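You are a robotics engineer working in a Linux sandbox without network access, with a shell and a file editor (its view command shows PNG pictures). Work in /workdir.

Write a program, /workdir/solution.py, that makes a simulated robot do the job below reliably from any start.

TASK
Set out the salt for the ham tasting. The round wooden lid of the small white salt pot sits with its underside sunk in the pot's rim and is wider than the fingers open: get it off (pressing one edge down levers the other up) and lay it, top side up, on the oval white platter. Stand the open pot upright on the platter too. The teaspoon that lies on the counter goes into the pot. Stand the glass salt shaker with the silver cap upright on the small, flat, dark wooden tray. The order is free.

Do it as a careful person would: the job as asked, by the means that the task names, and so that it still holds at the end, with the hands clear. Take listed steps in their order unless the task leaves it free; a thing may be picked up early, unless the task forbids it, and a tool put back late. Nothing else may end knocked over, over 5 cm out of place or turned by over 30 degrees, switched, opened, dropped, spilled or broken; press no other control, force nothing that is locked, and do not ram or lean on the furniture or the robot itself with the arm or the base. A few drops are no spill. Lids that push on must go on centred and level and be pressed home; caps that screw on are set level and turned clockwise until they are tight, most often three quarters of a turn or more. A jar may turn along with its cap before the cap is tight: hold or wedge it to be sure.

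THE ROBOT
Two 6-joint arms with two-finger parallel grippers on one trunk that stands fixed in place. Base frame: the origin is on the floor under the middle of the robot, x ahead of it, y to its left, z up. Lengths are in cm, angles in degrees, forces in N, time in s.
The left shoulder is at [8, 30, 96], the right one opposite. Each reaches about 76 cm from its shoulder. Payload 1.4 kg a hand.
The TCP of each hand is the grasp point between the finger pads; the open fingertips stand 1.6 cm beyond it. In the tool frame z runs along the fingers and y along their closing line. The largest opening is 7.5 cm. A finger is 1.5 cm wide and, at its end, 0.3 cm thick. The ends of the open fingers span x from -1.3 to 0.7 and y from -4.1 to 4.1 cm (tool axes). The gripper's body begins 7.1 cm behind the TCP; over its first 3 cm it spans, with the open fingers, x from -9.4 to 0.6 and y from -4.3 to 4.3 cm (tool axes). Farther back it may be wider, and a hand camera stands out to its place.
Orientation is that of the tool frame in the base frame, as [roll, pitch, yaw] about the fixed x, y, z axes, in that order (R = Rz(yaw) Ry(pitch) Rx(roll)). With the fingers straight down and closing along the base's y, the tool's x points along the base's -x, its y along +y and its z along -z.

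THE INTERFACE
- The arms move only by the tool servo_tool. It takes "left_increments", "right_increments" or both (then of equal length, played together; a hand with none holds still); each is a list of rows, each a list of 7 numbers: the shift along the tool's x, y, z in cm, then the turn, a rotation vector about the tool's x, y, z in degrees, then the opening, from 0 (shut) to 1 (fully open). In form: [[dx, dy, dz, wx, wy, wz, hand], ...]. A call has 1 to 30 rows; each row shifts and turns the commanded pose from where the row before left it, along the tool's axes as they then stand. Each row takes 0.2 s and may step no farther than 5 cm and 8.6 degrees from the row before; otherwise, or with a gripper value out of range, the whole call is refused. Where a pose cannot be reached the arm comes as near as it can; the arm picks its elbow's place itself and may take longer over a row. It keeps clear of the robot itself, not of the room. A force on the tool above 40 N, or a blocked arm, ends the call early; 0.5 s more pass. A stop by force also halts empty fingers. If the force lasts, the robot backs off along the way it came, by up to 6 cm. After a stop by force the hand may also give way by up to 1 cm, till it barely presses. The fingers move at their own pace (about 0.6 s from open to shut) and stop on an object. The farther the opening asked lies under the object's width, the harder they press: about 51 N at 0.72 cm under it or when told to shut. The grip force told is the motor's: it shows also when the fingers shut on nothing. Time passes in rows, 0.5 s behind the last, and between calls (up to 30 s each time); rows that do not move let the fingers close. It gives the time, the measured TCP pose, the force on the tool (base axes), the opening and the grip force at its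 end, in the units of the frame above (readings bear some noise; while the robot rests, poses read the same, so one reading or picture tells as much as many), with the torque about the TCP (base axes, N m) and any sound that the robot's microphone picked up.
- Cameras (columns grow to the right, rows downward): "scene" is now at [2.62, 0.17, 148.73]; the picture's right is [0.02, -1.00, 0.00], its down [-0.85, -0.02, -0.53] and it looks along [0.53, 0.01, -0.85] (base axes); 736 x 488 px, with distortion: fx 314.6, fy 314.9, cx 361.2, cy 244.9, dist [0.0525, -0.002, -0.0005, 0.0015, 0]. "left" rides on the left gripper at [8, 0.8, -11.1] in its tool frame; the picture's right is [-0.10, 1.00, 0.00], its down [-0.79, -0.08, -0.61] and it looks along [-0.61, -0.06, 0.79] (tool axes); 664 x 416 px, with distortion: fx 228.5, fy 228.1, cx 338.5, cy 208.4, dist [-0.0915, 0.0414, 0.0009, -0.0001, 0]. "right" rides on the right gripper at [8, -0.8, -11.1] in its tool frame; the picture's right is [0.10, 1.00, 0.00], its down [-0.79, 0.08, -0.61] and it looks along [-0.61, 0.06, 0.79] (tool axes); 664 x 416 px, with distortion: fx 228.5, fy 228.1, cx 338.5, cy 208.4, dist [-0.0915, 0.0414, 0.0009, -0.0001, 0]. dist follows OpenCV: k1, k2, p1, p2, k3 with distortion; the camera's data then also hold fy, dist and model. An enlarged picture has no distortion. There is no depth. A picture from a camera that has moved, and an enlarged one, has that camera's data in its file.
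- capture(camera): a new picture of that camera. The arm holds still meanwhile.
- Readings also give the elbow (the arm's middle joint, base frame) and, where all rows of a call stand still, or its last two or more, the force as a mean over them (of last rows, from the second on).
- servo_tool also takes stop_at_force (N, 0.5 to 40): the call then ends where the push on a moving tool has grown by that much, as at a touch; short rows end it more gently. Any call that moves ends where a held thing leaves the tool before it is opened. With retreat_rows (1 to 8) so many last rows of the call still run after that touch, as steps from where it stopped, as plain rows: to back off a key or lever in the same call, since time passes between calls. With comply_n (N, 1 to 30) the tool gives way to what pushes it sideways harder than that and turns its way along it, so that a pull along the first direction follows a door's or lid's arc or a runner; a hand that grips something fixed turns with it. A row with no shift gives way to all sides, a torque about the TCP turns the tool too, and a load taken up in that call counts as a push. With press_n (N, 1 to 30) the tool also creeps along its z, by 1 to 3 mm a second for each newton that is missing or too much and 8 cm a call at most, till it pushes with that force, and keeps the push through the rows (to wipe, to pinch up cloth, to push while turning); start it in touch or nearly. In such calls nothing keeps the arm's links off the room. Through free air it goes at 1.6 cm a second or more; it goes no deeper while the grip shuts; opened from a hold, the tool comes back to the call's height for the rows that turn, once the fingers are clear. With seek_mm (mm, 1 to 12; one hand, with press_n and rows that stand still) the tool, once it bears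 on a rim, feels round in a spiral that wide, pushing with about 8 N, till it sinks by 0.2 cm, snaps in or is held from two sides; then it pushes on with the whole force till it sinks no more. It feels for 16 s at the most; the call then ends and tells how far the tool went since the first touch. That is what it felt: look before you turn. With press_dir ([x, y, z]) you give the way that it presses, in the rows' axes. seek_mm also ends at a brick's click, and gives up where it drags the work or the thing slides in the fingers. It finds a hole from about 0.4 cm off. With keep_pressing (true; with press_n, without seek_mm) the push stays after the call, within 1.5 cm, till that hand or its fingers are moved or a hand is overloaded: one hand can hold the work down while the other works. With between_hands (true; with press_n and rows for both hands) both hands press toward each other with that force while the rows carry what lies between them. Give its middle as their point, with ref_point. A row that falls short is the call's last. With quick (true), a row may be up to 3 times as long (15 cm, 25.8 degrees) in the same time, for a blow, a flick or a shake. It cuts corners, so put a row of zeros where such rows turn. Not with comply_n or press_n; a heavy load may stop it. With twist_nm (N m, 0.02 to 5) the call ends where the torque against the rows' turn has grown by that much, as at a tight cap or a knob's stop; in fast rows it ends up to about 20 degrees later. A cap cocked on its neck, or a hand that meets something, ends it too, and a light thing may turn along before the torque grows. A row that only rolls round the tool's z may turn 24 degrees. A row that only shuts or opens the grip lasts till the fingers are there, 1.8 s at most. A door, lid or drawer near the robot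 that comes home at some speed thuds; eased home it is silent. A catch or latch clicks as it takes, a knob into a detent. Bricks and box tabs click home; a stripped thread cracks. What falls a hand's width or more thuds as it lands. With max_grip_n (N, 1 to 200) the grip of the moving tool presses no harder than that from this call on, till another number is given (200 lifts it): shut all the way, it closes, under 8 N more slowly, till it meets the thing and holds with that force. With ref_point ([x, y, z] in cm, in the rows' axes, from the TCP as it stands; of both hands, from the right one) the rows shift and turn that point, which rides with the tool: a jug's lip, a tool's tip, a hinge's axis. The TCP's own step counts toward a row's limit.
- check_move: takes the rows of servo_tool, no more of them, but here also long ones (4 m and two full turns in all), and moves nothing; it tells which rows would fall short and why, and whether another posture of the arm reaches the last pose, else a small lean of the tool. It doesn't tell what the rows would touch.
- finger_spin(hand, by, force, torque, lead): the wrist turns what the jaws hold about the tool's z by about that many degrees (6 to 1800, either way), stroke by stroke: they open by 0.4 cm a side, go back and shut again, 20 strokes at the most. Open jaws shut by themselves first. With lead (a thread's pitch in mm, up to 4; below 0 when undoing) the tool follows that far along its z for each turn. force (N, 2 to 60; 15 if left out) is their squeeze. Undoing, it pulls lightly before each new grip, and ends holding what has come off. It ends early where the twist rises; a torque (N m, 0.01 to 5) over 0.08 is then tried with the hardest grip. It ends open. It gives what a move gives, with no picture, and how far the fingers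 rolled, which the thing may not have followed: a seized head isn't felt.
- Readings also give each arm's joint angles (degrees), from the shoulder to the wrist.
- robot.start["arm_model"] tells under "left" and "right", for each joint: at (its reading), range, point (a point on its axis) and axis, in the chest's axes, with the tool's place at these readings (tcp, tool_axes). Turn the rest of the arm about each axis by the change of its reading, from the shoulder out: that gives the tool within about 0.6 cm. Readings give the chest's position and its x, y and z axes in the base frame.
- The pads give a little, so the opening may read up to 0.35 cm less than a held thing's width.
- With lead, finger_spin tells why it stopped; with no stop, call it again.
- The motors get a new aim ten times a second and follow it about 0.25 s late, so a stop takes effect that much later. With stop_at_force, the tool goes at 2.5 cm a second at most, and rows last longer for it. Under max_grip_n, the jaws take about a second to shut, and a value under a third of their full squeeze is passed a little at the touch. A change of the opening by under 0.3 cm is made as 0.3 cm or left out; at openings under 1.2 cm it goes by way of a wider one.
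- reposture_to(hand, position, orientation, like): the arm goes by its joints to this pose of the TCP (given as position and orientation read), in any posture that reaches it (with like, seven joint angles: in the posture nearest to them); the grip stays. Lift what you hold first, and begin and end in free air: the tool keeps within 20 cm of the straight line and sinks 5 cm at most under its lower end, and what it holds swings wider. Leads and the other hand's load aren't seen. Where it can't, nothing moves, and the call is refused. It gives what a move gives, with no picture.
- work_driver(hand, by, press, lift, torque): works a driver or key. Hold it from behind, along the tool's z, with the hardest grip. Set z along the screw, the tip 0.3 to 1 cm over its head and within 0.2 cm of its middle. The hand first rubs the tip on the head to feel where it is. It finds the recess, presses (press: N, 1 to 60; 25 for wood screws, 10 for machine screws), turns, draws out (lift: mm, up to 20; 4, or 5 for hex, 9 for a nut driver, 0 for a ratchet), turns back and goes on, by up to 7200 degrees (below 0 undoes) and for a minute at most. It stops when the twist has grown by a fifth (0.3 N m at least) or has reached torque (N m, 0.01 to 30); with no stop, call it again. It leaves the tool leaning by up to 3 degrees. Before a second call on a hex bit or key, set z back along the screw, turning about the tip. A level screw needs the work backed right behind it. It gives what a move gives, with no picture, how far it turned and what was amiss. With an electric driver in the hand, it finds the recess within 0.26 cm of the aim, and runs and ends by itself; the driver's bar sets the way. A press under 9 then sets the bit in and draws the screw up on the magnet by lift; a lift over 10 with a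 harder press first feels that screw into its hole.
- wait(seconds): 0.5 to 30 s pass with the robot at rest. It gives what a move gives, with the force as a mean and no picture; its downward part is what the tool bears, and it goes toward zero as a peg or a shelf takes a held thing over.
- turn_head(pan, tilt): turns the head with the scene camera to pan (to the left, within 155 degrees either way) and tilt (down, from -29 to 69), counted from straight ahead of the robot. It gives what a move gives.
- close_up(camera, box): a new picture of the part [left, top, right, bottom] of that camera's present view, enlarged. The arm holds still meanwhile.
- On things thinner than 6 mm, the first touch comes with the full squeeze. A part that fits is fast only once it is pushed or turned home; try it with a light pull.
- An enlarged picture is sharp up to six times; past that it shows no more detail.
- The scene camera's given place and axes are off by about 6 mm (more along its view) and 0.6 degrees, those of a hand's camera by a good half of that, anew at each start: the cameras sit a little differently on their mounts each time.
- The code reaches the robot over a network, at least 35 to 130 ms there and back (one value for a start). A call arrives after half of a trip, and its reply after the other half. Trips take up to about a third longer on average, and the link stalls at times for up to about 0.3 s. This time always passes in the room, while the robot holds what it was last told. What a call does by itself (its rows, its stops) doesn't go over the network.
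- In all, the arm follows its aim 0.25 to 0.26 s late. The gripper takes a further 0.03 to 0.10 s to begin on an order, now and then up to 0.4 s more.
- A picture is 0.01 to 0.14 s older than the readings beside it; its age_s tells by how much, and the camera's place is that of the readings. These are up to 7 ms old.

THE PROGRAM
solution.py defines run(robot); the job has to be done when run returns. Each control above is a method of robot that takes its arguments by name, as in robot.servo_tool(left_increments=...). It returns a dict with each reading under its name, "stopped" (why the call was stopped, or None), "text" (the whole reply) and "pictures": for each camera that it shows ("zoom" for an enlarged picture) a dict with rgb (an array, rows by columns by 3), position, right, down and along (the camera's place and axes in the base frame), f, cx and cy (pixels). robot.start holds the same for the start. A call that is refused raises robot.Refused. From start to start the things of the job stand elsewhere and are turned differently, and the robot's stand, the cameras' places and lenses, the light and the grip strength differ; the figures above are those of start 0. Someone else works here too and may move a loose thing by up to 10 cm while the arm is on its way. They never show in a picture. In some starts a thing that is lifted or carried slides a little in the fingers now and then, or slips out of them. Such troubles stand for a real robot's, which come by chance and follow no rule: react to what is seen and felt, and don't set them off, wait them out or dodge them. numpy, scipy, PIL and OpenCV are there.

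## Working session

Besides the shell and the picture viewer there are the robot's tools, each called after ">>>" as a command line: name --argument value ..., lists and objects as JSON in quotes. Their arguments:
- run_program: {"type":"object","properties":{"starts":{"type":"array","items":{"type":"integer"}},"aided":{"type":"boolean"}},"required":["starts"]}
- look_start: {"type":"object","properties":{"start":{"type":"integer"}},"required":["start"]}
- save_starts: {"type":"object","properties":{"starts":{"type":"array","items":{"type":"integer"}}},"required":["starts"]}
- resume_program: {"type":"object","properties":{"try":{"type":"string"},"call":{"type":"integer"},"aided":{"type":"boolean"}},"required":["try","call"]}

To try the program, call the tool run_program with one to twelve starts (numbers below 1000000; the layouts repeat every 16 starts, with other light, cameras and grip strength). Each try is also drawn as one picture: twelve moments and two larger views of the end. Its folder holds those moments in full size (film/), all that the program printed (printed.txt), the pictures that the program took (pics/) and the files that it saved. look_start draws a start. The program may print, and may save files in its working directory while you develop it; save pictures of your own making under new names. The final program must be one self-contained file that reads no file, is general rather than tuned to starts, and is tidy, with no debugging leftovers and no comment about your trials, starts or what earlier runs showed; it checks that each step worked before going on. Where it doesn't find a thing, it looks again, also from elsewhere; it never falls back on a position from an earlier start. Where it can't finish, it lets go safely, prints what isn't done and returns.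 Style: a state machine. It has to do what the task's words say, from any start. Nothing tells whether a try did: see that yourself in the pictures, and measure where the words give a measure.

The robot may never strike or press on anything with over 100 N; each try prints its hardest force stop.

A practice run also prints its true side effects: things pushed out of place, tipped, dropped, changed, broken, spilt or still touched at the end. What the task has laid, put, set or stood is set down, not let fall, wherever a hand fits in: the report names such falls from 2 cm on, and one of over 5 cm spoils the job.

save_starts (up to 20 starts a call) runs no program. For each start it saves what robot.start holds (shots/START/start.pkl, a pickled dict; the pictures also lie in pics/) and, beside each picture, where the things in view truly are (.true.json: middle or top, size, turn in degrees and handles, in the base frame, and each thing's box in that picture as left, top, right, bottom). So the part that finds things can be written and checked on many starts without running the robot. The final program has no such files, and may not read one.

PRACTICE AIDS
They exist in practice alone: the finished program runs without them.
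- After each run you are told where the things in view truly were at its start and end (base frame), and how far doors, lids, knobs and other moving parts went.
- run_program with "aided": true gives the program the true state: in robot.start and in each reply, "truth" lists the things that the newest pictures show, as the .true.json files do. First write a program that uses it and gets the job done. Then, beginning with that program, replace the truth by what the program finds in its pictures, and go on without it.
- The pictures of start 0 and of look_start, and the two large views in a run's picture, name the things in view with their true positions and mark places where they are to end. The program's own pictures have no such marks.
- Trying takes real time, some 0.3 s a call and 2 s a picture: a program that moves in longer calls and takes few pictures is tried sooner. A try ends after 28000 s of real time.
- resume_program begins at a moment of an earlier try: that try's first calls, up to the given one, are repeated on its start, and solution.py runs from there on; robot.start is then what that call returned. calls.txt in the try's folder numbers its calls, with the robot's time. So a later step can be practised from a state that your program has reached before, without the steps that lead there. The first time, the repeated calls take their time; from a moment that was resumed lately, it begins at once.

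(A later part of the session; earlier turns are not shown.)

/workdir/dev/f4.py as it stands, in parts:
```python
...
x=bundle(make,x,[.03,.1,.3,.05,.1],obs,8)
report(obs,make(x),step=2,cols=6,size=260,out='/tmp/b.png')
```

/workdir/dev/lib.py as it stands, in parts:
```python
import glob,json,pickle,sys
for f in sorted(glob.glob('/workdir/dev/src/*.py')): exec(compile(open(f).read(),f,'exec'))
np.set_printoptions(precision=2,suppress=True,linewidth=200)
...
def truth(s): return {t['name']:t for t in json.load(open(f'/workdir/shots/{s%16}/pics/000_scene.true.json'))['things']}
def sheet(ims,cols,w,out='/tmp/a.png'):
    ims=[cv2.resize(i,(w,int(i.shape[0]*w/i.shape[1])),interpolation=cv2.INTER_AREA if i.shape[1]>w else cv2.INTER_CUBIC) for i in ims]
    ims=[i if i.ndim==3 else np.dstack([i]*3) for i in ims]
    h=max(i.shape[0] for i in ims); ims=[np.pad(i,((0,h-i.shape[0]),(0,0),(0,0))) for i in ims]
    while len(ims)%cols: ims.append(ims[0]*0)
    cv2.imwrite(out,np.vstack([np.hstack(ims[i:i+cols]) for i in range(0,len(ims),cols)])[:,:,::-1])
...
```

>>> run_program --starts '[158,160,161,162,163,165,166,167,168,169,170,171]' --aided false

```text
start 158: the program ran to its end; ended at 281 s after 173 calls; force stops 0; side effects: none; picture: runs/047_start158/film.png
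truly, at the start (base frame, cm): salt bowl lid middle [50.0, -1.0, 96.4], turned -90.0 degrees; serving platter middle [69.5, -18.0, 91.4], turned -90.0 degrees; teaspoon middle [47.5, -18.0, 90.7], turned 78.0 degrees; salt bowl middle [50.0, -1.0, 93.0], turned -90.0 degrees; salt shaker middle [42.9, -31.4, 96.1], turned 7.0 degrees; mill tray middle [45.3, -47.4, 90.4], turned 61.0 degrees; hob four zone key middle [45.8, 33.8, 90.6], slid to -0.0 (shut 0.0, open 0.2); hob two zone key middle [45.8, 41.8, 90.6], slid to -0.0 (shut 0.0, open 0.2); hob one zone key middle [45.8, 45.8, 90.6], slid to -0.0 (shut 0.0, open 0.2); hob plus key middle [45.8, 51.8, 90.6], slid to -0.0 (shut 0.0, open 0.2); hob minus key middle [45.8, 55.8, 90.6], slid to -0.0 (shut 0.0, open 0.2); hob top drawer middle [59.3, 47.0, 71.1], slid to 0.0 (shut 0.0, open 41.0); linen top drawer middle [56.9, -28.5, 58.0], slid to 0.0 (shut 0.0, open 41.0)
truly, at the end (base frame, cm): salt bowl lid middle [70.6, -10.7, 91.7], turned -103.0 degrees; serving platter middle [69.5, -18.0, 91.4], turned -90.0 degrees; teaspoon middle [71.3, -23.9, 95.5], turned 173.0 degrees; salt bowl middle [68.6, -23.8, 93.6], turned -99.0 degrees; salt shaker middle [46.0, -47.5, 97.0], turned -14.0 degrees; mill tray middle [45.3, -47.4, 90.4], turned 61.0 degrees; salt shaker cap middle [46.0, -47.5, 103.5], turned -14.0 degrees; hob one zone key middle [45.8, 45.8, 90.6], slid to -0.0 (shut 0.0, open 0.2); hob plus key middle [45.8, 51.8, 90.6], slid to -0.0 (shut 0.0, open 0.2); hob two zone key middle [45.8, 41.8, 90.6], slid to -0.0 (shut 0.0, open 0.2); hob minus key middle [45.8, 55.8, 90.6], slid to -0.0 (shut 0.0, open 0.2); hob three zone key middle [45.8, 37.8, 90.6], slid to -0.0 (shut 0.0,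 open 0.2); hob power key middle [45.8, 59.8, 90.6], slid to -0.0 (shut 0.0, open 0.2); hob four zone key middle [45.8, 33.8, 90.6], slid to -0.0 (shut 0.0, open 0.2)
truly, parts that move: hob four zone key slides from 0 (shut) to 2 (open) mm: -0 at the start, -0 to -0 on the way, -0 at the end; hob two zone key slides from 0 (shut) to 2 (open) mm: -0 at the start, -0 to -0 on the way, -0 at the end; hob one zone key slides from 0 (shut) to 2 (open) mm: -0 at the start, -0 to -0 on the way, -0 at the end; hob plus key slides from 0 (shut) to 2 (open) mm: -0 at the start, -0 to -0 on the way, -0 at the end; hob minus key slides from 0 (shut) to 2 (open) mm: -0 at the start, -0 to -0 on the way, -0 at the end; hob top drawer slides from 0 (shut) to 410 (open) mm: 0 at the start, 0 to 0 on the way, 0 at the end; linen top drawer slides from 0 (shut) to 410 (open) mm: 0 at the start, 0 to 0 on the way, 0 at the end; hob three zone key slides from 0 (shut) to 2 (open) mm: -0 at the start, -0 to -0 on the way, -0 at the end
The salt is set out.

start 160: the program ran to its end; ended at 278 s after 181 calls; force stops 0; side effects: none; picture: runs/047_start160/film.png
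truly, at the start (base frame, cm): salt bowl lid middle [50.0, 27.6, 96.4], turned -90.0 degrees; serving platter middle [69.5, 10.6, 91.4], turned -90.0 degrees; teaspoon middle [44.4, 5.5, 90.7], turned -119.0 degrees; salt bowl middle [50.0, 27.6, 93.0], turned -90.0 degrees; salt shaker middle [44.8, -12.3, 96.1], turned -1.0 degrees; mill tray middle [50.5, -24.0, 90.4], turned 7.0 degrees; salt shaker cap middle [44.8, -12.3, 102.6], turned -1.0 degrees
truly, at the end (base frame, cm): salt bowl lid middle [69.4, 3.2, 91.7], turned -111.0 degrees; serving platter middle [69.5, 10.7, 91.4], turned -89.0 degrees; teaspoon middle [69.5, 13.7, 95.6], turned 132.0 degrees; salt bowl middle [67.7, 16.1, 93.6], turned -142.0 degrees; salt shaker middle [50.9, -24.1, 97.0], turned -18.0 degrees; mill tray middle [50.5, -24.0, 90.4], turned 7.0 degrees; hob four zone key middle [45.8, 63.8, 90.6], slid to -0.0 (shut 0.0, open 0.2); hob three zone key middle [45.8, 67.8, 90.6], slid to -0.0 (shut 0.0, open 0.2); hob two zone key middle [45.8, 71.8, 90.6], slid to -0.0 (shut 0.0, open 0.2); salt shaker cap middle [50.9, -24.1, 103.5], turned -18.0 degrees
truly, parts that move: hob four zone key slides from 0 (shut) to 2 (open) mm: -0 at the start, -0 to -0 on the way, -0 at the end; hob three zone key slides from 0 (shut) to 2 (open) mm: -0 at the start, -0 to -0 on the way, -0 at the end; hob two zone key slides from 0 (shut) to 2 (open) mm: -0 at the start, -0 to -0 on the way, -0 at the end; linen top drawer slides from 0 (shut) to 410 (open) mm: 0 at the start, 0 to 0 on the way, 0 at the end
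The salt is set out.

start 161: the program ran to its end; ended at 303 s after 187 calls; force stops 0; side effects: none; picture: runs/047_start161/film.png
truly, at the start (base frame, cm): salt bowl lid middle [50.0, 34.8, 96.4], turned -90.0 degrees; serving platter middle [69.5, 17.8, 91.4], turned -90.0 degrees; teaspoon middle [46.4, 15.5, 90.7], turned 93.0 degrees; salt bowl middle [50.0, 34.8, 93.0], turned -90.0 degrees; salt shaker middle [47.8, 3.4, 96.1], turned 53.0 degrees; mill tray middle [49.4, -15.9, 90.4], turned -46.0 degrees; hob four zone key middle [45.8, 73.8, 90.6], slid to -0.0 (shut 0.0, open 0.2); hob three zone key middle [45.8, 77.8, 90.6], slid to -0.0 (shut 0.0, open 0.2); hob two zone key middle [45.8, 81.8, 90.6], slid to -0.0 (shut 0.0, open 0.2); hob one zone key middle [45.8, 85.8, 90.6], slid to -0.0 (shut 0.0, open 0.2); hob plus key middle [45.8, 91.8, 90.6], slid to -0.0 (shut 0.0, open 0.2); salt shaker cap middle [47.8, 3.4, 102.6], turned 53.0 degrees
truly, at the end (base frame, cm): salt bowl lid middle [68.9, 10.6, 91.7], turned -114.0 degrees; serving platter middle [69.5, 17.9, 91.4], turned -89.0 degrees; teaspoon middle [70.8, 21.7, 95.5], turned 127.0 degrees; salt bowl middle [69.0, 23.7, 93.6], turned -142.0 degrees; salt shaker middle [49.7, -16.1, 97.0], turned 32.0 degrees; mill tray middle [49.4, -15.9, 90.4], turned -46.0 degrees; hob four zone key middle [45.8, 73.8, 90.6], slid to -0.0 (shut 0.0, open 0.2); hob three zone key middle [45.8, 77.8, 90.6], slid to -0.0 (shut 0.0, open 0.2); salt shaker cap middle [49.7, -16.1, 103.5], turned 32.0 degrees
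truly, parts that move: hob four zone key slides from 0 (shut) to 2 (open) mm: -0 at the start, -0 to -0 on the way, -0 at the end; hob three zone key slides from 0 (shut) to 2 (open) mm: -0 at the start, -0 to -0 on the way, -0 at the end; hob two zone key slides from 0 (shut) to 2 (open) mm: -0 at the start, -0 to -0 on the way, -0 at the end; hob one zone key slides from 0 (shut) to 2 (open) mm: -0 at the start, -0 to -0 on the way, -0 at the end; hob plus key slides from 0 (shut) to 2 (open) mm: -0 at the start, -0 to -0 on the way, -0 at the end; linen top drawer slides from 0 (shut) to 410 (open) mm: 0 at the start, 0 to 0 on the way, 0 at the end
The salt is set out.

start 162: the program ran to its end; ended at 292 s after 177 calls; force stops 0; side effects: none; picture: runs/047_start162/film.png
truly, at the start (base frame, cm): salt bowl lid middle [41.9, 17.0, 96.4], turned -90.0 degrees; serving platter middle [61.4, 0.0, 91.4], turned -90.0 degrees; teaspoon middle [39.1, -1.6, 90.7], turned -59.0 degrees; salt bowl middle [41.9, 17.0, 93.0], turned -90.0 degrees; salt shaker middle [45.1, -14.2, 96.1], turned -83.0 degrees; mill tray middle [51.8, -29.4, 90.4], turned -128.0 degrees; hob four zone key middle [40.8, 58.8, 90.6], slid to -0.0 (shut 0.0, open 0.2); hob three zone key middle [40.8, 62.8, 90.6], slid to -0.0 (shut 0.0, open 0.2); salt shaker cap middle [45.1, -14.2, 102.6], turned -83.0 degrees
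truly, at the end (base frame, cm): salt bowl lid middle [60.9, -7.2, 91.7], turned -98.0 degrees; serving platter middle [61.3, 0.2, 91.4], turned -88.0 degrees; teaspoon middle [61.9, 7.3, 95.4], turned -142.0 degrees; salt bowl middle [59.8, 5.8, 93.6], turned -115.0 degrees; salt shaker middle [52.5, -29.5, 97.0], turned -104.0 degrees; mill tray middle [51.8, -29.4, 90.4], turned -128.0 degrees; salt shaker cap middle [52.5, -29.5, 103.5], turned -104.0 degrees
truly, parts that move: hob four zone key slides from 0 (shut) to 2 (open) mm: -0 at the start, -0 to -0 on the way, -0 at the end; hob three zone key slides from 0 (shut) to 2 (open) mm: -0 at the start, -0 to -0 on the way, -0 at the end; hob two zone key slides from 0 (shut) to 2 (open) mm: -0 at the start, -0 to -0 on the way, -0 at the end; hob one zone key slides from 0 (shut) to 2 (open) mm: -0 at the start, -0 to -0 on the way, -0 at the end; hob plus key slides from 0 (shut) to 2 (open) mm: -0 at the start, -0 to -0 on the way, -0 at the end; linen top drawer slides from 0 (shut) to 410 (open) mm: 0 at the start, 0 to 0 on the way, 0 at the end
The salt is set out.

start 163: the program ran to its end; ended at 291 s after 175 calls; force stops 0; side effects: none; picture: runs/047_start163/film.png
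truly, at the start (base frame, cm): salt bowl lid middle [50.0, 4.2, 96.4], turned -90.0 degrees; serving platter middle [69.5, -12.8, 91.4], turned -90.0 degrees; teaspoon middle [44.6, -7.1, 90.7], turned 13.0 degrees; salt bowl middle [50.0, 4.2, 93.0], turned -90.0 degrees; salt shaker middle [52.5, -22.2, 96.1], turned 124.0 degrees; mill tray middle [47.9, -34.8, 90.4], turned -81.0 degrees; salt shaker cap middle [52.5, -22.2, 102.6], turned 124.0 degrees; hob four zone key middle [45.8, 53.8, 90.6], slid to -0.0 (shut 0.0, open 0.2); hob three zone key middle [45.8, 57.8, 90.6], slid to -0.0 (shut 0.0, open 0.2)
truly, at the end (base frame, cm): salt bowl lid middle [70.2, -5.1, 91.7], turned -106.0 degrees; serving platter middle [69.5, -12.8, 91.4], turned -90.0 degrees; teaspoon middle [65.4, -19.0, 95.5], turned 36.0 degrees; salt bowl middle [67.8, -17.5, 93.6], turned -99.0 degrees; salt shaker middle [48.1, -34.8, 97.0], turned 108.0 degrees; mill tray middle [47.9, -34.8, 90.4], turned -81.0 degrees; hob four zone key middle [45.8, 53.8, 90.6], slid to -0.0 (shut 0.0, open 0.2); salt shaker cap middle [48.1, -34.8, 103.5], turned 108.0 degrees; hob three zone key middle [45.8, 57.8, 90.6], slid to -0.0 (shut 0.0, open 0.2)
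truly, parts that move: hob four zone key slides from 0 (shut) to 2 (open) mm: -0 at the start, -0 to -0 on the way, -0 at the end; hob three zone key slides from 0 (shut) to 2 (open) mm: -0 at the start, -0 to -0 on the way, -0 at the end; hob two zone key slides from 0 (shut) to 2 (open) mm: -0 at the start, -0 to -0 on the way, -0 at the end; hob one zone key slides from 0 (shut) to 2 (open) mm: -0 at the start, -0 to -0 on the way, -0 at the end; hob plus key slides from 0 (shut) to 2 (open) mm: -0 at the start, -0 to -0 on the way, -0 at the end; hob minus key slides from 0 (shut) to 2 (open) mm: -0 at the start, -0 to -0 on the way, -0 at the end; linen top drawer slides from 0 (shut) to 410 (open) mm: 0 at the start, 0 to 0 on the way, 0 at the end
The salt is set out.

start 165: the program ran to its end; ended at 272 s after 175 calls; force stops 0; side effects: none; picture: runs/047_start165/film.png
truly, at the start (base frame, cm): salt bowl lid middle [46.9, 32.0, 96.4], turned -90.0 degrees; serving platter middle [66.4, 15.0, 91.4], turned -90.0 degrees; teaspoon middle [45.7, 18.5, 90.7], turned -135.0 degrees; salt bowl middle [46.9, 32.0, 93.0], turned -90.0 degrees; salt shaker middle [45.0, 3.3, 96.1], turned 64.0 degrees; mill tray middle [57.1, -14.3, 90.4], turned -18.0 degrees; hob four zone key middle [45.8, 73.8, 90.6], slid to -0.0 (shut 0.0, open 0.2); hob three zone key middle [45.8, 77.8, 90.6], slid to -0.0 (shut 0.0, open 0.2); hob two zone key middle [45.8, 81.8, 90.6], slid to -0.0 (shut 0.0, open 0.2); hob one zone key middle [45.8, 85.8, 90.6], slid to -0.0 (shut 0.0, open 0.2); hob plus key middle [45.8, 91.8, 90.6], slid to -0.0 (shut 0.0, open 0.2); salt shaker cap middle [45.0, 3.3, 102.6], turned 64.0 degrees; hob minus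 key middle [45.8, 95.8, 90.6], slid to -0.0 (shut 0.0, open 0.2); hob power key middle [45.8, 99.8, 90.6], slid to -0.0 (shut 0.0, open 0.2)
truly, at the end (base frame, cm): salt bowl lid middle [66.8, 6.7, 91.8], turned -118.0 degrees; serving platter middle [66.4, 15.0, 91.4], turned -90.0 degrees; teaspoon middle [65.8, 17.8, 95.4], turned 142.0 degrees; salt bowl middle [64.4, 19.5, 93.6], turned -126.0 degrees; salt shaker middle [57.9, -14.0, 97.0], turned 41.0 degrees; mill tray middle [57.1, -14.3, 90.4], turned -18.0 degrees; hob four zone key middle [45.8, 73.8, 90.6], slid to -0.0 (shut 0.0, open 0.2)
truly, parts that move: hob four zone key slides from 0 (shut) to 2 (open) mm: -0 at the start, -0 to -0 on the way, -0 at the end; hob three zone key slides from 0 (shut) to 2 (open) mm: -0 at the start, -0 to -0 on the way, -0 at the end; hob two zone key slides from 0 (shut) to 2 (open) mm: -0 at the start, -0 to -0 on the way, -0 at the end; hob one zone key slides from 0 (shut) to 2 (open) mm: -0 at the start, -0 to -0 on the way, -0 at the end; hob plus key slides from 0 (shut) to 2 (open) mm: -0 at the start, -0 to -0 on the way, -0 at the end; hob minus key slides from 0 (shut) to 2 (open) mm: -0 at the start, -0 to -0 on the way, -0 at the end; hob power key slides from 0 (shut) to 2 (open) mm: -0 at the start, -0 to -0 on the way, -0 at the end; linen top drawer slides from 0 (shut) to 410 (open) mm: 0 at the start, 0 to 0 on the way, 0 at the end
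The salt is set out.

start 166: the program ran to its end; ended at 293 s after 186 calls; force stops 0; side effects: none; picture: runs/047_start166/film.png
truly, at the start (base frame, cm): salt bowl lid middle [45.6, 12.0, 96.4], turned -90.0 degrees; serving platter middle [65.1, -5.0, 91.4], turned -90.0 degrees; teaspoon middle [46.8, -6.9, 90.7], turned -77.0 degrees; salt bowl middle [45.6, 12.0, 93.0], turned -90.0 degrees; salt shaker middle [42.4, -26.2, 96.1], turned 138.0 degrees; mill tray middle [57.9, -30.8, 90.4], turned 165.0 degrees; salt shaker cap middle [42.4, -26.2, 102.6], turned 138.0 degrees; hob four zone key middle [45.8, 53.8, 90.6], slid to -0.0 (shut 0.0, open 0.2); hob three zone key middle [45.8, 57.8, 90.6], slid to -0.0 (shut 0.0, open 0.2)
truly, at the end (base frame, cm): salt bowl lid middle [65.2, 1.9, 91.6], turned -75.0 degrees; serving platter middle [65.1, -5.0, 91.4], turned -90.0 degrees; teaspoon middle [65.9, -9.3, 95.5], turned -148.0 degrees; salt bowl middle [63.6, -10.7, 93.6], turned -97.0 degrees; salt shaker middle [58.2, -31.0, 97.0], turned 134.0 degrees; mill tray middle [57.9, -30.8, 90.4], turned 165.0 degrees; hob four zone key middle [45.8, 53.8, 90.6], slid to -0.0 (shut 0.0, open 0.2); hob three zone key middle [45.8, 57.8, 90.6], slid to -0.0 (shut 0.0, open 0.2); salt shaker cap middle [58.2, -31.0, 103.5], turned 134.0 degrees
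truly, parts that move: hob four zone key slides from 0 (shut) to 2 (open) mm: -0 at the start, -0 to -0 on the way, -0 at the end; hob three zone key slides from 0 (shut) to 2 (open) mm: -0 at the start, -0 to -0 on the way, -0 at the end; hob two zone key slides from 0 (shut) to 2 (open) mm: -0 at the start, -0 to -0 on the way, -0 at the end; hob one zone key slides from 0 (shut) to 2 (open) mm: -0 at the start, -0 to -0 on the way, -0 at the end; hob plus key slides from 0 (shut) to 2 (open) mm: -0 at the start, -0 to -0 on the way, -0 at the end; hob minus key slides from 0 (shut) to 2 (open) mm: -0 at the start, -0 to -0 on the way, -0 at the end; linen top drawer slides from 0 (shut) to 410 (open) mm: 0 at the start, 0 to 0 on the way, 0 at the end
The salt is set out.

start 167: the program ran to its end; ended at 289 s after 175 calls; force stops 0; side effects: none; picture: runs/047_start167/film.png
truly, at the start (base frame, cm): salt bowl lid middle [43.5, 22.0, 96.4], turned -90.0 degrees; serving platter middle [63.0, 5.0, 91.4], turned -90.0 degrees; teaspoon middle [43.3, 3.9, 90.7], turned -44.0 degrees; salt bowl middle [43.5, 22.0, 93.0], turned -90.0 degrees; salt shaker middle [45.8, -7.6, 96.1], turned 57.0 degrees; mill tray middle [65.2, -22.5, 90.4], turned -1.0 degrees; salt shaker cap middle [45.8, -7.6, 102.6], turned 57.0 degrees; hob four zone key middle [45.8, 63.8, 90.6], slid to -0.0 (shut 0.0, open 0.2)
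truly, at the end (base frame, cm): salt bowl lid middle [62.2, -2.1, 91.7], turned -116.0 degrees; serving platter middle [63.0, 5.1, 91.4], turned -89.0 degrees; teaspoon middle [64.7, 11.6, 95.5], turned -151.0 degrees; salt bowl middle [62.2, 10.1, 93.6], turned -116.0 degrees; salt shaker middle [65.5, -22.4, 97.0], turned 34.0 degrees; mill tray middle [65.2, -22.5, 90.4], turned -2.0 degrees; hob four zone key middle [45.8, 63.8, 90.6], slid to -0.0 (shut 0.0, open 0.2); hob three zone key middle [45.8, 67.8, 90.6], slid to -0.0 (shut 0.0, open 0.2); hob two zone key middle [45.8, 71.8, 90.6], slid to -0.0 (shut 0.0, open 0.2); hob one zone key middle [45.8, 75.8, 90.6], slid to -0.0 (shut 0.0, open 0.2)
truly, parts that move: hob four zone key slides from 0 (shut) to 2 (open) mm: -0 at the start, -0 to -0 on the way, -0 at the end; hob three zone key slides from 0 (shut) to 2 (open) mm: -0 at the start, -0 to -0 on the way, -0 at the end; hob two zone key slides from 0 (shut) to 2 (open) mm: -0 at the start, -0 to -0 on the way, -0 at the end; hob one zone key slides from 0 (shut) to 2 (open) mm: -0 at the start, -0 to -0 on the way, -0 at the end; linen top drawer slides from 0 (shut) to 410 (open) mm: 0 at the start, 0 to 0 on the way, 0 at the end
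The salt is set out.

start 168: the program ran to its end; ended at 281 s after 179 calls; force stops 0; side effects: none; picture: runs/047_start168/film.png
truly, at the start (base frame, cm): salt bowl lid middle [45.0, 1.6, 96.4], turned -90.0 degrees; serving platter middle [64.5, -15.4, 91.4], turned -90.0 degrees; teaspoon middle [43.0, -14.8, 90.7], turned -45.0 degrees; salt bowl middle [45.0, 1.6, 93.0], turned -90.0 degrees; salt shaker middle [37.8, -27.6, 96.1], turned 64.0 degrees; mill tray middle [53.0, -38.4, 90.4], turned 0.0 degrees; salt shaker cap middle [37.8, -27.6, 102.6], turned 64.0 degrees; hob four zone key middle [40.8, 53.8, 90.6], slid to -0.0 (shut 0.0, open 0.2); hob three zone key middle [40.8, 57.8, 90.6], slid to -0.0 (shut 0.0, open 0.2); hob top drawer middle [54.3, 67.0, 71.1], slid to 0.0 (shut 0.0, open 41.0)
truly, at the end (base frame, cm): salt bowl lid middle [65.6, -8.2, 91.7], turned -109.0 degrees; serving platter middle [64.5, -15.4, 91.4], turned -90.0 degrees; teaspoon middle [65.6, -20.8, 95.5], turned -170.0 degrees; salt bowl middle [63.1, -21.1, 93.6], turned -122.0 degrees; salt shaker middle [53.2, -38.6, 97.0], turned 51.0 degrees; mill tray middle [53.0, -38.4, 90.4], turned 0.0 degrees; hob four zone key middle [40.8, 53.8, 90.6], slid to -0.0 (shut 0.0, open 0.2); hob three zone key middle [40.8, 57.8, 90.6], slid to -0.0 (shut 0.0, open 0.2); hob two zone key middle [40.8, 61.8, 90.6], slid to -0.0 (shut 0.0, open 0.2); hob one zone key middle [40.8, 65.8, 90.6], slid to -0.0 (shut 0.0, open 0.2); salt shaker cap middle [53.2, -38.6, 103.5], turned 51.0 degrees; hob plus key middle [40.8, 71.8, 90.6], slid to -0.0 (shut 0.0, open 0.2); hob minus key middle [40.8, 75.8, 90.6], slid to -0.0 (shut 0.0, open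 0.2)
truly, parts that move: hob four zone key slides from 0 (shut) to 2 (open) mm: -0 at the start, -0 to -0 on the way, -0 at the end; hob three zone key slides from 0 (shut) to 2 (open) mm: -0 at the start, -0 to -0 on the way, -0 at the end; hob top drawer slides from 0 (shut) to 410 (open) mm: 0 at the start, 0 to 0 on the way, 0 at the end; hob two zone key slides from 0 (shut) to 2 (open) mm: -0 at the start, -0 to -0 on the way, -0 at the end; hob one zone key slides from 0 (shut) to 2 (open) mm: -0 at the start, -0 to -0 on the way, -0 at the end; hob plus key slides from 0 (shut) to 2 (open) mm: -0 at the start, -0 to -0 on the way, -0 at the end; hob minus key slides from 0 (shut) to 2 (open) mm: -0 at the start, -0 to -0 on the way, -0 at the end; linen top drawer slides from 0 (shut) to 410 (open) mm: 0 at the start, 0 to 0 on the way, 0 at the end
The salt is set out.

start 169: the program ran to its end; ended at 273 s after 170 calls; force stops 0; side effects: none; picture: runs/047_start169/film.png
truly, at the start (base frame, cm): salt bowl lid middle [40.0, 16.1, 96.4], turned -90.0 degrees; serving platter middle [59.5, -0.9, 91.4], turned -90.0 degrees; teaspoon middle [37.1, -11.3, 90.7], turned -157.0 degrees; salt bowl middle [40.0, 16.1, 93.0], turned -90.0 degrees; salt shaker middle [41.2, -20.1, 96.1], turned -15.0 degrees; mill tray middle [58.9, -33.0, 90.4], turned 52.0 degrees; hob four zone key middle [35.8, 53.8, 90.6], slid to -0.0 (shut 0.0, open 0.2); hob three zone key middle [35.8, 57.8, 90.6], slid to -0.0 (shut 0.0, open 0.2); salt shaker cap middle [41.2, -20.1, 102.6], turned -15.0 degrees; hob two zone key middle [35.8, 61.8, 90.6], slid to -0.0 (shut 0.0, open 0.2); hob one zone key middle [35.8, 65.8, 90.6], slid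 to -0.0 (shut 0.0, open 0.2); spoon rest middle [71.3, 28.5, 91.0], turned -90.0 degrees
truly, at the end (base frame, cm): salt bowl lid middle [59.5, -8.0, 91.7], turned -120.0 degrees; serving platter middle [59.4, -0.8, 91.4], turned -89.0 degrees; teaspoon middle [61.0, 6.0, 95.5], turned -145.0 degrees; salt bowl middle [58.6, 4.4, 93.6], turned -121.0 degrees; salt shaker middle [59.4, -33.2, 97.0], turned -34.0 degrees; mill tray middle [58.9, -33.0, 90.4], turned 52.0 degrees; hob four zone key middle [35.8, 53.8, 90.6], slid to -0.0 (shut 0.0, open 0.2); hob three zone key middle [35.8, 57.8, 90.6], slid to -0.0 (shut 0.0, open 0.2); salt shaker cap middle [59.4, -33.2, 103.5], turned -34.0 degrees
truly, parts that move: hob four zone key slides from 0 (shut) to 2 (open) mm: -0 at the start, -0 to -0 on the way, -0 at the end; hob three zone key slides from 0 (shut) to 2 (open) mm: -0 at the start, -0 to -0 on the way, -0 at the end; hob two zone key slides from 0 (shut) to 2 (open) mm: -0 at the start, -0 to -0 on the way, -0 at the end; hob one zone key slides from 0 (shut) to 2 (open) mm: -0 at the start, -0 to -0 on the way, -0 at the end; hob plus key slides from 0 (shut) to 2 (open) mm: -0 at the start, -0 to -0 on the way, -0 at the end; hob minus key slides from 0 (shut) to 2 (open) mm: -0 at the start, -0 to -0 on the way, -0 at the end; hob power key slides from 0 (shut) to 2 (open) mm: -0 at the start, -0 to -0 on the way, -0 at the end; linen top drawer slides from 0 (shut) to 410 (open) mm: 0 at the start, 0 to 0 on the way, 0 at the end
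The salt is set out.

start 170: the program ran to its end; ended at 402 s after 225 calls; force stops 0; side effects: none; picture: runs/047_start170/film.png
truly, at the start (base frame, cm): salt bowl lid middle [50.0, -11.9, 96.4], turned -90.0 degrees; serving platter middle [69.5, -28.9, 91.4], turned -90.0 degrees; teaspoon middle [48.6, -33.5, 90.7], turned 160.0 degrees; salt bowl middle [50.0, -11.9, 93.0], turned -90.0 degrees; salt shaker middle [43.2, -43.1, 96.1], turned 95.0 degrees; mill tray middle [48.5, -55.2, 90.4], turned -71.0 degrees; hob four zone key middle [45.8, 33.8, 90.6], slid to -0.0 (shut 0.0, open 0.2); hob two zone key middle [45.8, 41.8, 90.6], slid to -0.0 (shut 0.0, open 0.2); hob one zone key middle [45.8, 45.8, 90.6], slid to -0.0 (shut 0.0, open 0.2); hob plus key middle [45.8, 51.8, 90.6], slid to -0.0 (shut 0.0, open 0.2); hob minus key middle [45.8, 55.8, 90.6], slid to -0.0 (shut 0.0, open 0.2); hob top drawer middle [59.3, 47.0, 71.1], slid to 0.0 (shut 0.0, open 41.0); linen top drawer middle [56.9, -28.5, 58.0], slid to 0.0 (shut 0.0, open 41.0)
truly, at the end (base frame, cm): salt bowl lid middle [68.8, -21.8, 91.7], turned -109.0 degrees; serving platter middle [69.5, -28.9, 91.4], turned -90.0 degrees; teaspoon middle [69.9, -34.5, 95.5], turned 171.0 degrees; salt bowl middle [67.5, -34.0, 93.6], turned -119.0 degrees; salt shaker middle [49.3, -55.6, 97.0], turned 80.0 degrees; mill tray middle [48.5, -55.2, 90.4], turned -71.0 degrees; salt shaker cap middle [49.3, -55.6, 103.5], turned 80.0 degrees; hob one zone key middle [45.8, 45.8, 90.6], slid to -0.0 (shut 0.0, open 0.2); hob plus key middle [45.8, 51.8, 90.6], slid to -0.0 (shut 0.0, open 0.2); hob two zone key middle [45.8, 41.8, 90.6], slid to -0.0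 (shut 0.0, open 0.2); hob minus key middle [45.8, 55.8, 90.6], slid to -0.0 (shut 0.0, open 0.2); hob three zone key middle [45.8, 37.8, 90.6], slid to -0.0 (shut 0.0, open 0.2); hob power key middle [45.8, 59.8, 90.6], slid to -0.0 (shut 0.0, open 0.2); hob four zone key middle [45.8, 33.8, 90.6], slid to -0.0 (shut 0.0, open 0.2)
truly, parts that move: hob four zone key slides from 0 (shut) to 2 (open) mm: -0 at the start, -0 to -0 on the way, -0 at the end; hob two zone key slides from 0 (shut) to 2 (open) mm: -0 at the start, -0 to -0 on the way, -0 at the end; hob one zone key slides from 0 (shut) to 2 (open) mm: -0 at the start, -0 to -0 on the way, -0 at the end; hob plus key slides from 0 (shut) to 2 (open) mm: -0 at the start, -0 to -0 on the way, -0 at the end; hob minus key slides from 0 (shut) to 2 (open) mm: -0 at the start, -0 to -0 on the way, -0 at the end; hob top drawer slides from 0 (shut) to 410 (open) mm: 0 at the start, 0 to 0 on the way, 0 at the end; linen top drawer slides from 0 (shut) to 410 (open) mm: 0 at the start, 0 to 0 on the way, 0 at the end; hob three zone key slides from 0 (shut) to 2 (open) mm: -0 at the start, -0 to -0 on the way, -0 at the end
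take_spoon: the spoon is not where it was seen
dip_spoon: the right arm stopped: stopped in row 5 (right hand): the held thing left the tool; the commanded pose is now the measured one
The salt is set out.

start 171: the program ran to its end; ended at 400 s after 244 calls; force stops 0; side effects: none; picture: runs/047_start171/film.png
truly, at the start (base frame, cm): salt bowl lid middle [50.0, -0.5, 96.4], turned -90.0 degrees; serving platter middle [69.5, -17.5, 91.4], turned -90.0 degrees; teaspoon middle [43.3, -16.5, 90.7], turned 78.0 degrees; salt bowl middle [50.0, -0.5, 93.0], turned -90.0 degrees; salt shaker middle [47.0, -29.9, 96.1], turned -91.0 degrees; mill tray middle [58.0, -40.5, 90.4], turned 0.0 degrees; salt shaker cap middle [47.0, -29.9, 102.6], turned -91.0 degrees; hob four zone key middle [45.8, 53.8, 90.6], slid to -0.0 (shut 0.0, open 0.2); hob three zone key middle [45.8, 57.8, 90.6], slid to -0.0 (shut 0.0, open 0.2); linen top drawer middle [56.9, -8.5, 58.0], slid to 0.0 (shut 0.0, open 41.0)
truly, at the end (base frame, cm): salt bowl lid middle [71.0, -10.1, 91.8], turned -100.0 degrees; serving platter middle [69.5, -17.5, 91.4], turned -90.0 degrees; teaspoon middle [69.1, -25.3, 95.4], turned 113.0 degrees; salt bowl middle [67.8, -22.9, 93.6], turned -91.0 degrees; salt shaker middle [58.6, -40.9, 97.0], turned -107.0 degrees; mill tray middle [58.0, -40.5, 90.4], turned 0.0 degrees; hob four zone key middle [45.8, 53.8, 90.6], slid to -0.0 (shut 0.0, open 0.2); hob three zone key middle [45.8, 57.8, 90.6], slid to -0.0 (shut 0.0, open 0.2); hob two zone key middle [45.8, 61.8, 90.6], slid to -0.0 (shut 0.0, open 0.2); hob one zone key middle [45.8, 65.8, 90.6], slid to -0.0 (shut 0.0, open 0.2); salt shaker cap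 middle [58.6, -40.9, 103.5], turned -107.0 degrees; hob plus key middle [45.8, 71.8, 90.6], slid to -0.0 (shut 0.0, open 0.2)
truly, parts that move: hob four zone key slides from 0 (shut) to 2 (open) mm: -0 at the start, -0 to -0 on the way, -0 at the end; hob three zone key slides from 0 (shut) to 2 (open) mm: -0 at the start, -0 to -0 on the way, -0 at the end; linen top drawer slides from 0 (shut) to 410 (open) mm: 0 at the start, 0 to 0 on the way, 0 at the end; hob two zone key slides from 0 (shut) to 2 (open) mm: -0 at the start, -0 to -0 on the way, -0 at the end; hob one zone key slides from 0 (shut) to 2 (open) mm: -0 at the start, -0 to -0 on the way, -0 at the end; hob plus key slides from 0 (shut) to 2 (open) mm: -0 at the start, -0 to -0 on the way, -0 at the end; hob minus key slides from 0 (shut) to 2 (open) mm: -0 at the start, -0 to -0 on the way, -0 at the end; tap lever turns from 0 (shut) to 60 (open) degrees: 0 at the start, 0 to 0 on the way, 0 at the end
stand_shaker: the tray is not to be seen
The salt is set out.
```

```bash
cd /workdir; ls runs/047_start171/film runs/047_start171/pics | head -120 | tr '\n' ' '; python - <<'EOF'
import cv2,glob,numpy as np
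fs=sorted(glob.glob('/workdir/runs/047_*/film.png'))
im=cv2.imread(fs[0]); print(im.shape)
EOF
```

```text
runs/047_start171/film: 00_0s.png 01_17s.png 02_45s.png 03_67s.png 04_98s.png 05_114s.png 06_144s.png 07_178s.png 08_226s.png 09_281s.png 10_330s.png 11_400s.png  runs/047_start171/pics: 000_left.json 000_left.png 000_right.json 000_right.png 000_scene.json 000_scene.png 004_left.json 004_left.png 008_right.json 008_right.png 010_scene.json 010_scene.png 012_scene.json 012_scene.png 013_zoom.json 013_zoom.png 016_right.json 016_right.png 021_right.json 021_right.png 031_right.json 031_right.png 033_right.json 033_right.png 035_right.json 035_right.png 038_right.json 038_right.png 039_right.json 039_right.png 042_right.json 042_right.png 044_right.json 044_right.png 047_right.json 047_right.png 048_zoom.json 048_zoom.png 051_scene.json 051_scene.png 052_zoom.json 052_zoom.png 055_scene.json 055_scene.png 056_zoom.json 056_zoom.png 059_right.json 059_right.png 078_scene.json 078_scene.png 079_zoom.json 079_zoom.png 082_right.json 082_right.png 085_right.json 085_right.png 094_right.json 094_right.png 097_right.json 097_right.png 099_right.json 099_right.png 101_right.json 101_right.png 116_zoom.json 116_zoom.png 119_right.json 119_right.png 122_right.json 122_right.png 133_right.json 133_right.png 139_right.json 139_right.png 156_zoom.json 156_zoom.png 159_right.json 159_right.png 164_right.json 164_right.png 182_right.json 182_right.png 189_right.json 189_right.png 197_zoom.json 197_zoom.png 198_zoom.json 198_zoom.png 207_right.json 207_right.png 221_zoom.json 221_zoom.png 222_zoom.json 222_zoom.png 226_right.json 226_right.png 231_right.json 231_right.png 245_right.json 245_right.png 248_right.json 248_right.png 250_right.json 250_right.png 252_right.json (1000, 1280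, 3)
```

View /workdir/runs/047_start171/film.png

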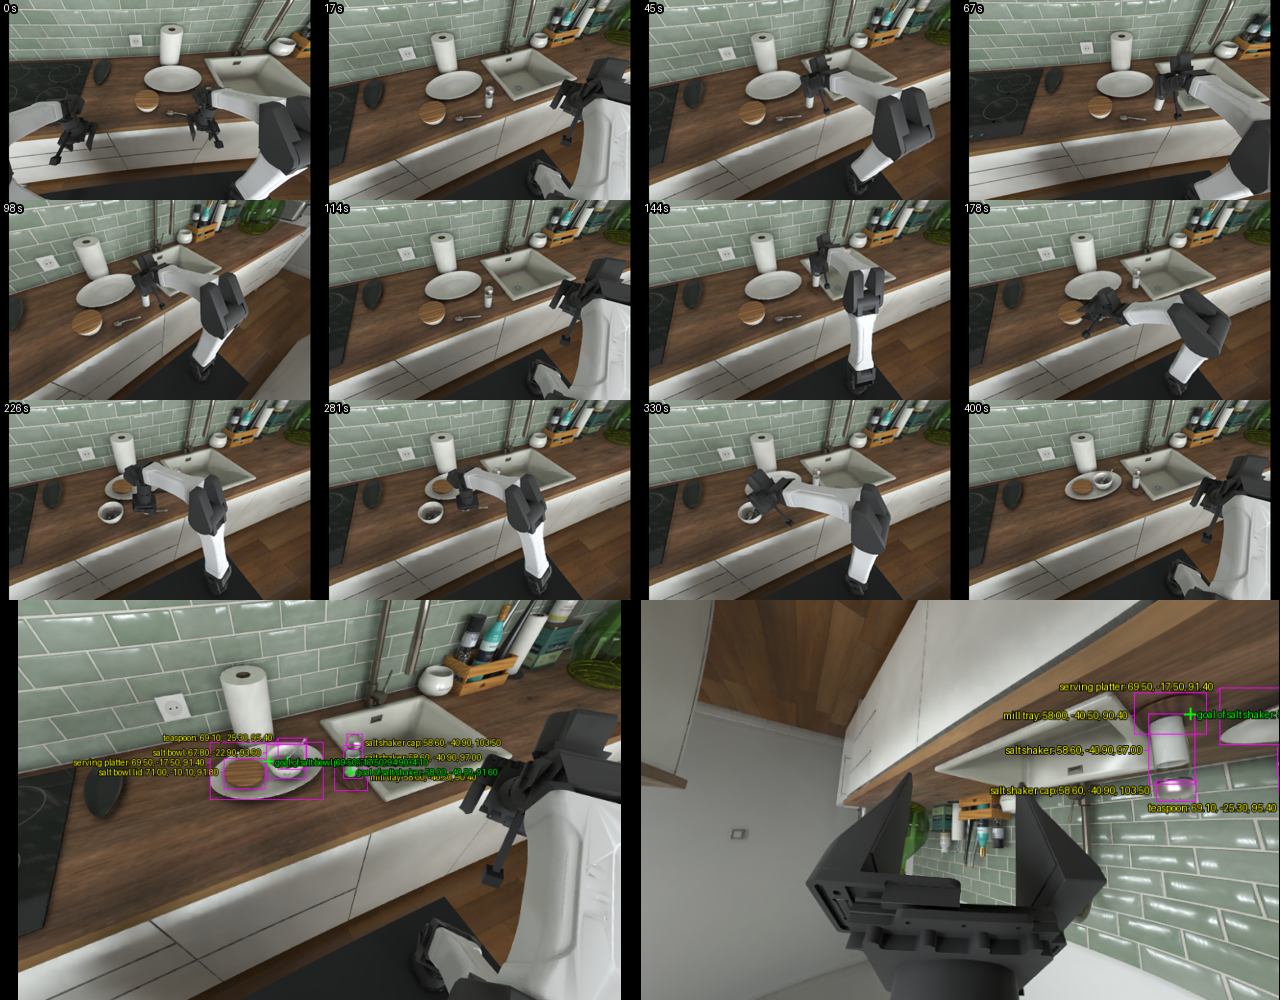

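```bash
cd /workdir/dev; cat > /tmp/m4.py <<'EOF'
import sys; sys.path.insert(0,'/workdir/dev')
from lib import *
P='/workdir/runs/047_start171/pics/'
ims=[]
for n in ('016','021','038','039','082','085','099','101'):
    im=cv2.imread(P+n+'_right.png')[:,:,::-1]; im=np.clip(255*(im/255)**.7,0,255).astype(np.uint8).copy()
    cv2.putText(im,n,(10,400),0,1,(255,255,0),2); ims.append(im)
sheet(ims,4,440,'/tmp/a.png')
ims=[]
for d in sorted(glob.glob('/workdir/runs/047_*')):
    z=sorted(glob.glob(d+'/pics/*_zoom.png'))[-2]
    im=cv2.imread(z)[:,:,::-1].copy(); cv2.putText(im,d[-3:],(10,50),0,1.6,(255,255,0),3); ims.append(im)
sheet(ims,4,440,'/tmp/b.png')
EOF
python /tmp/m4.py
```

```text
(no output)
```

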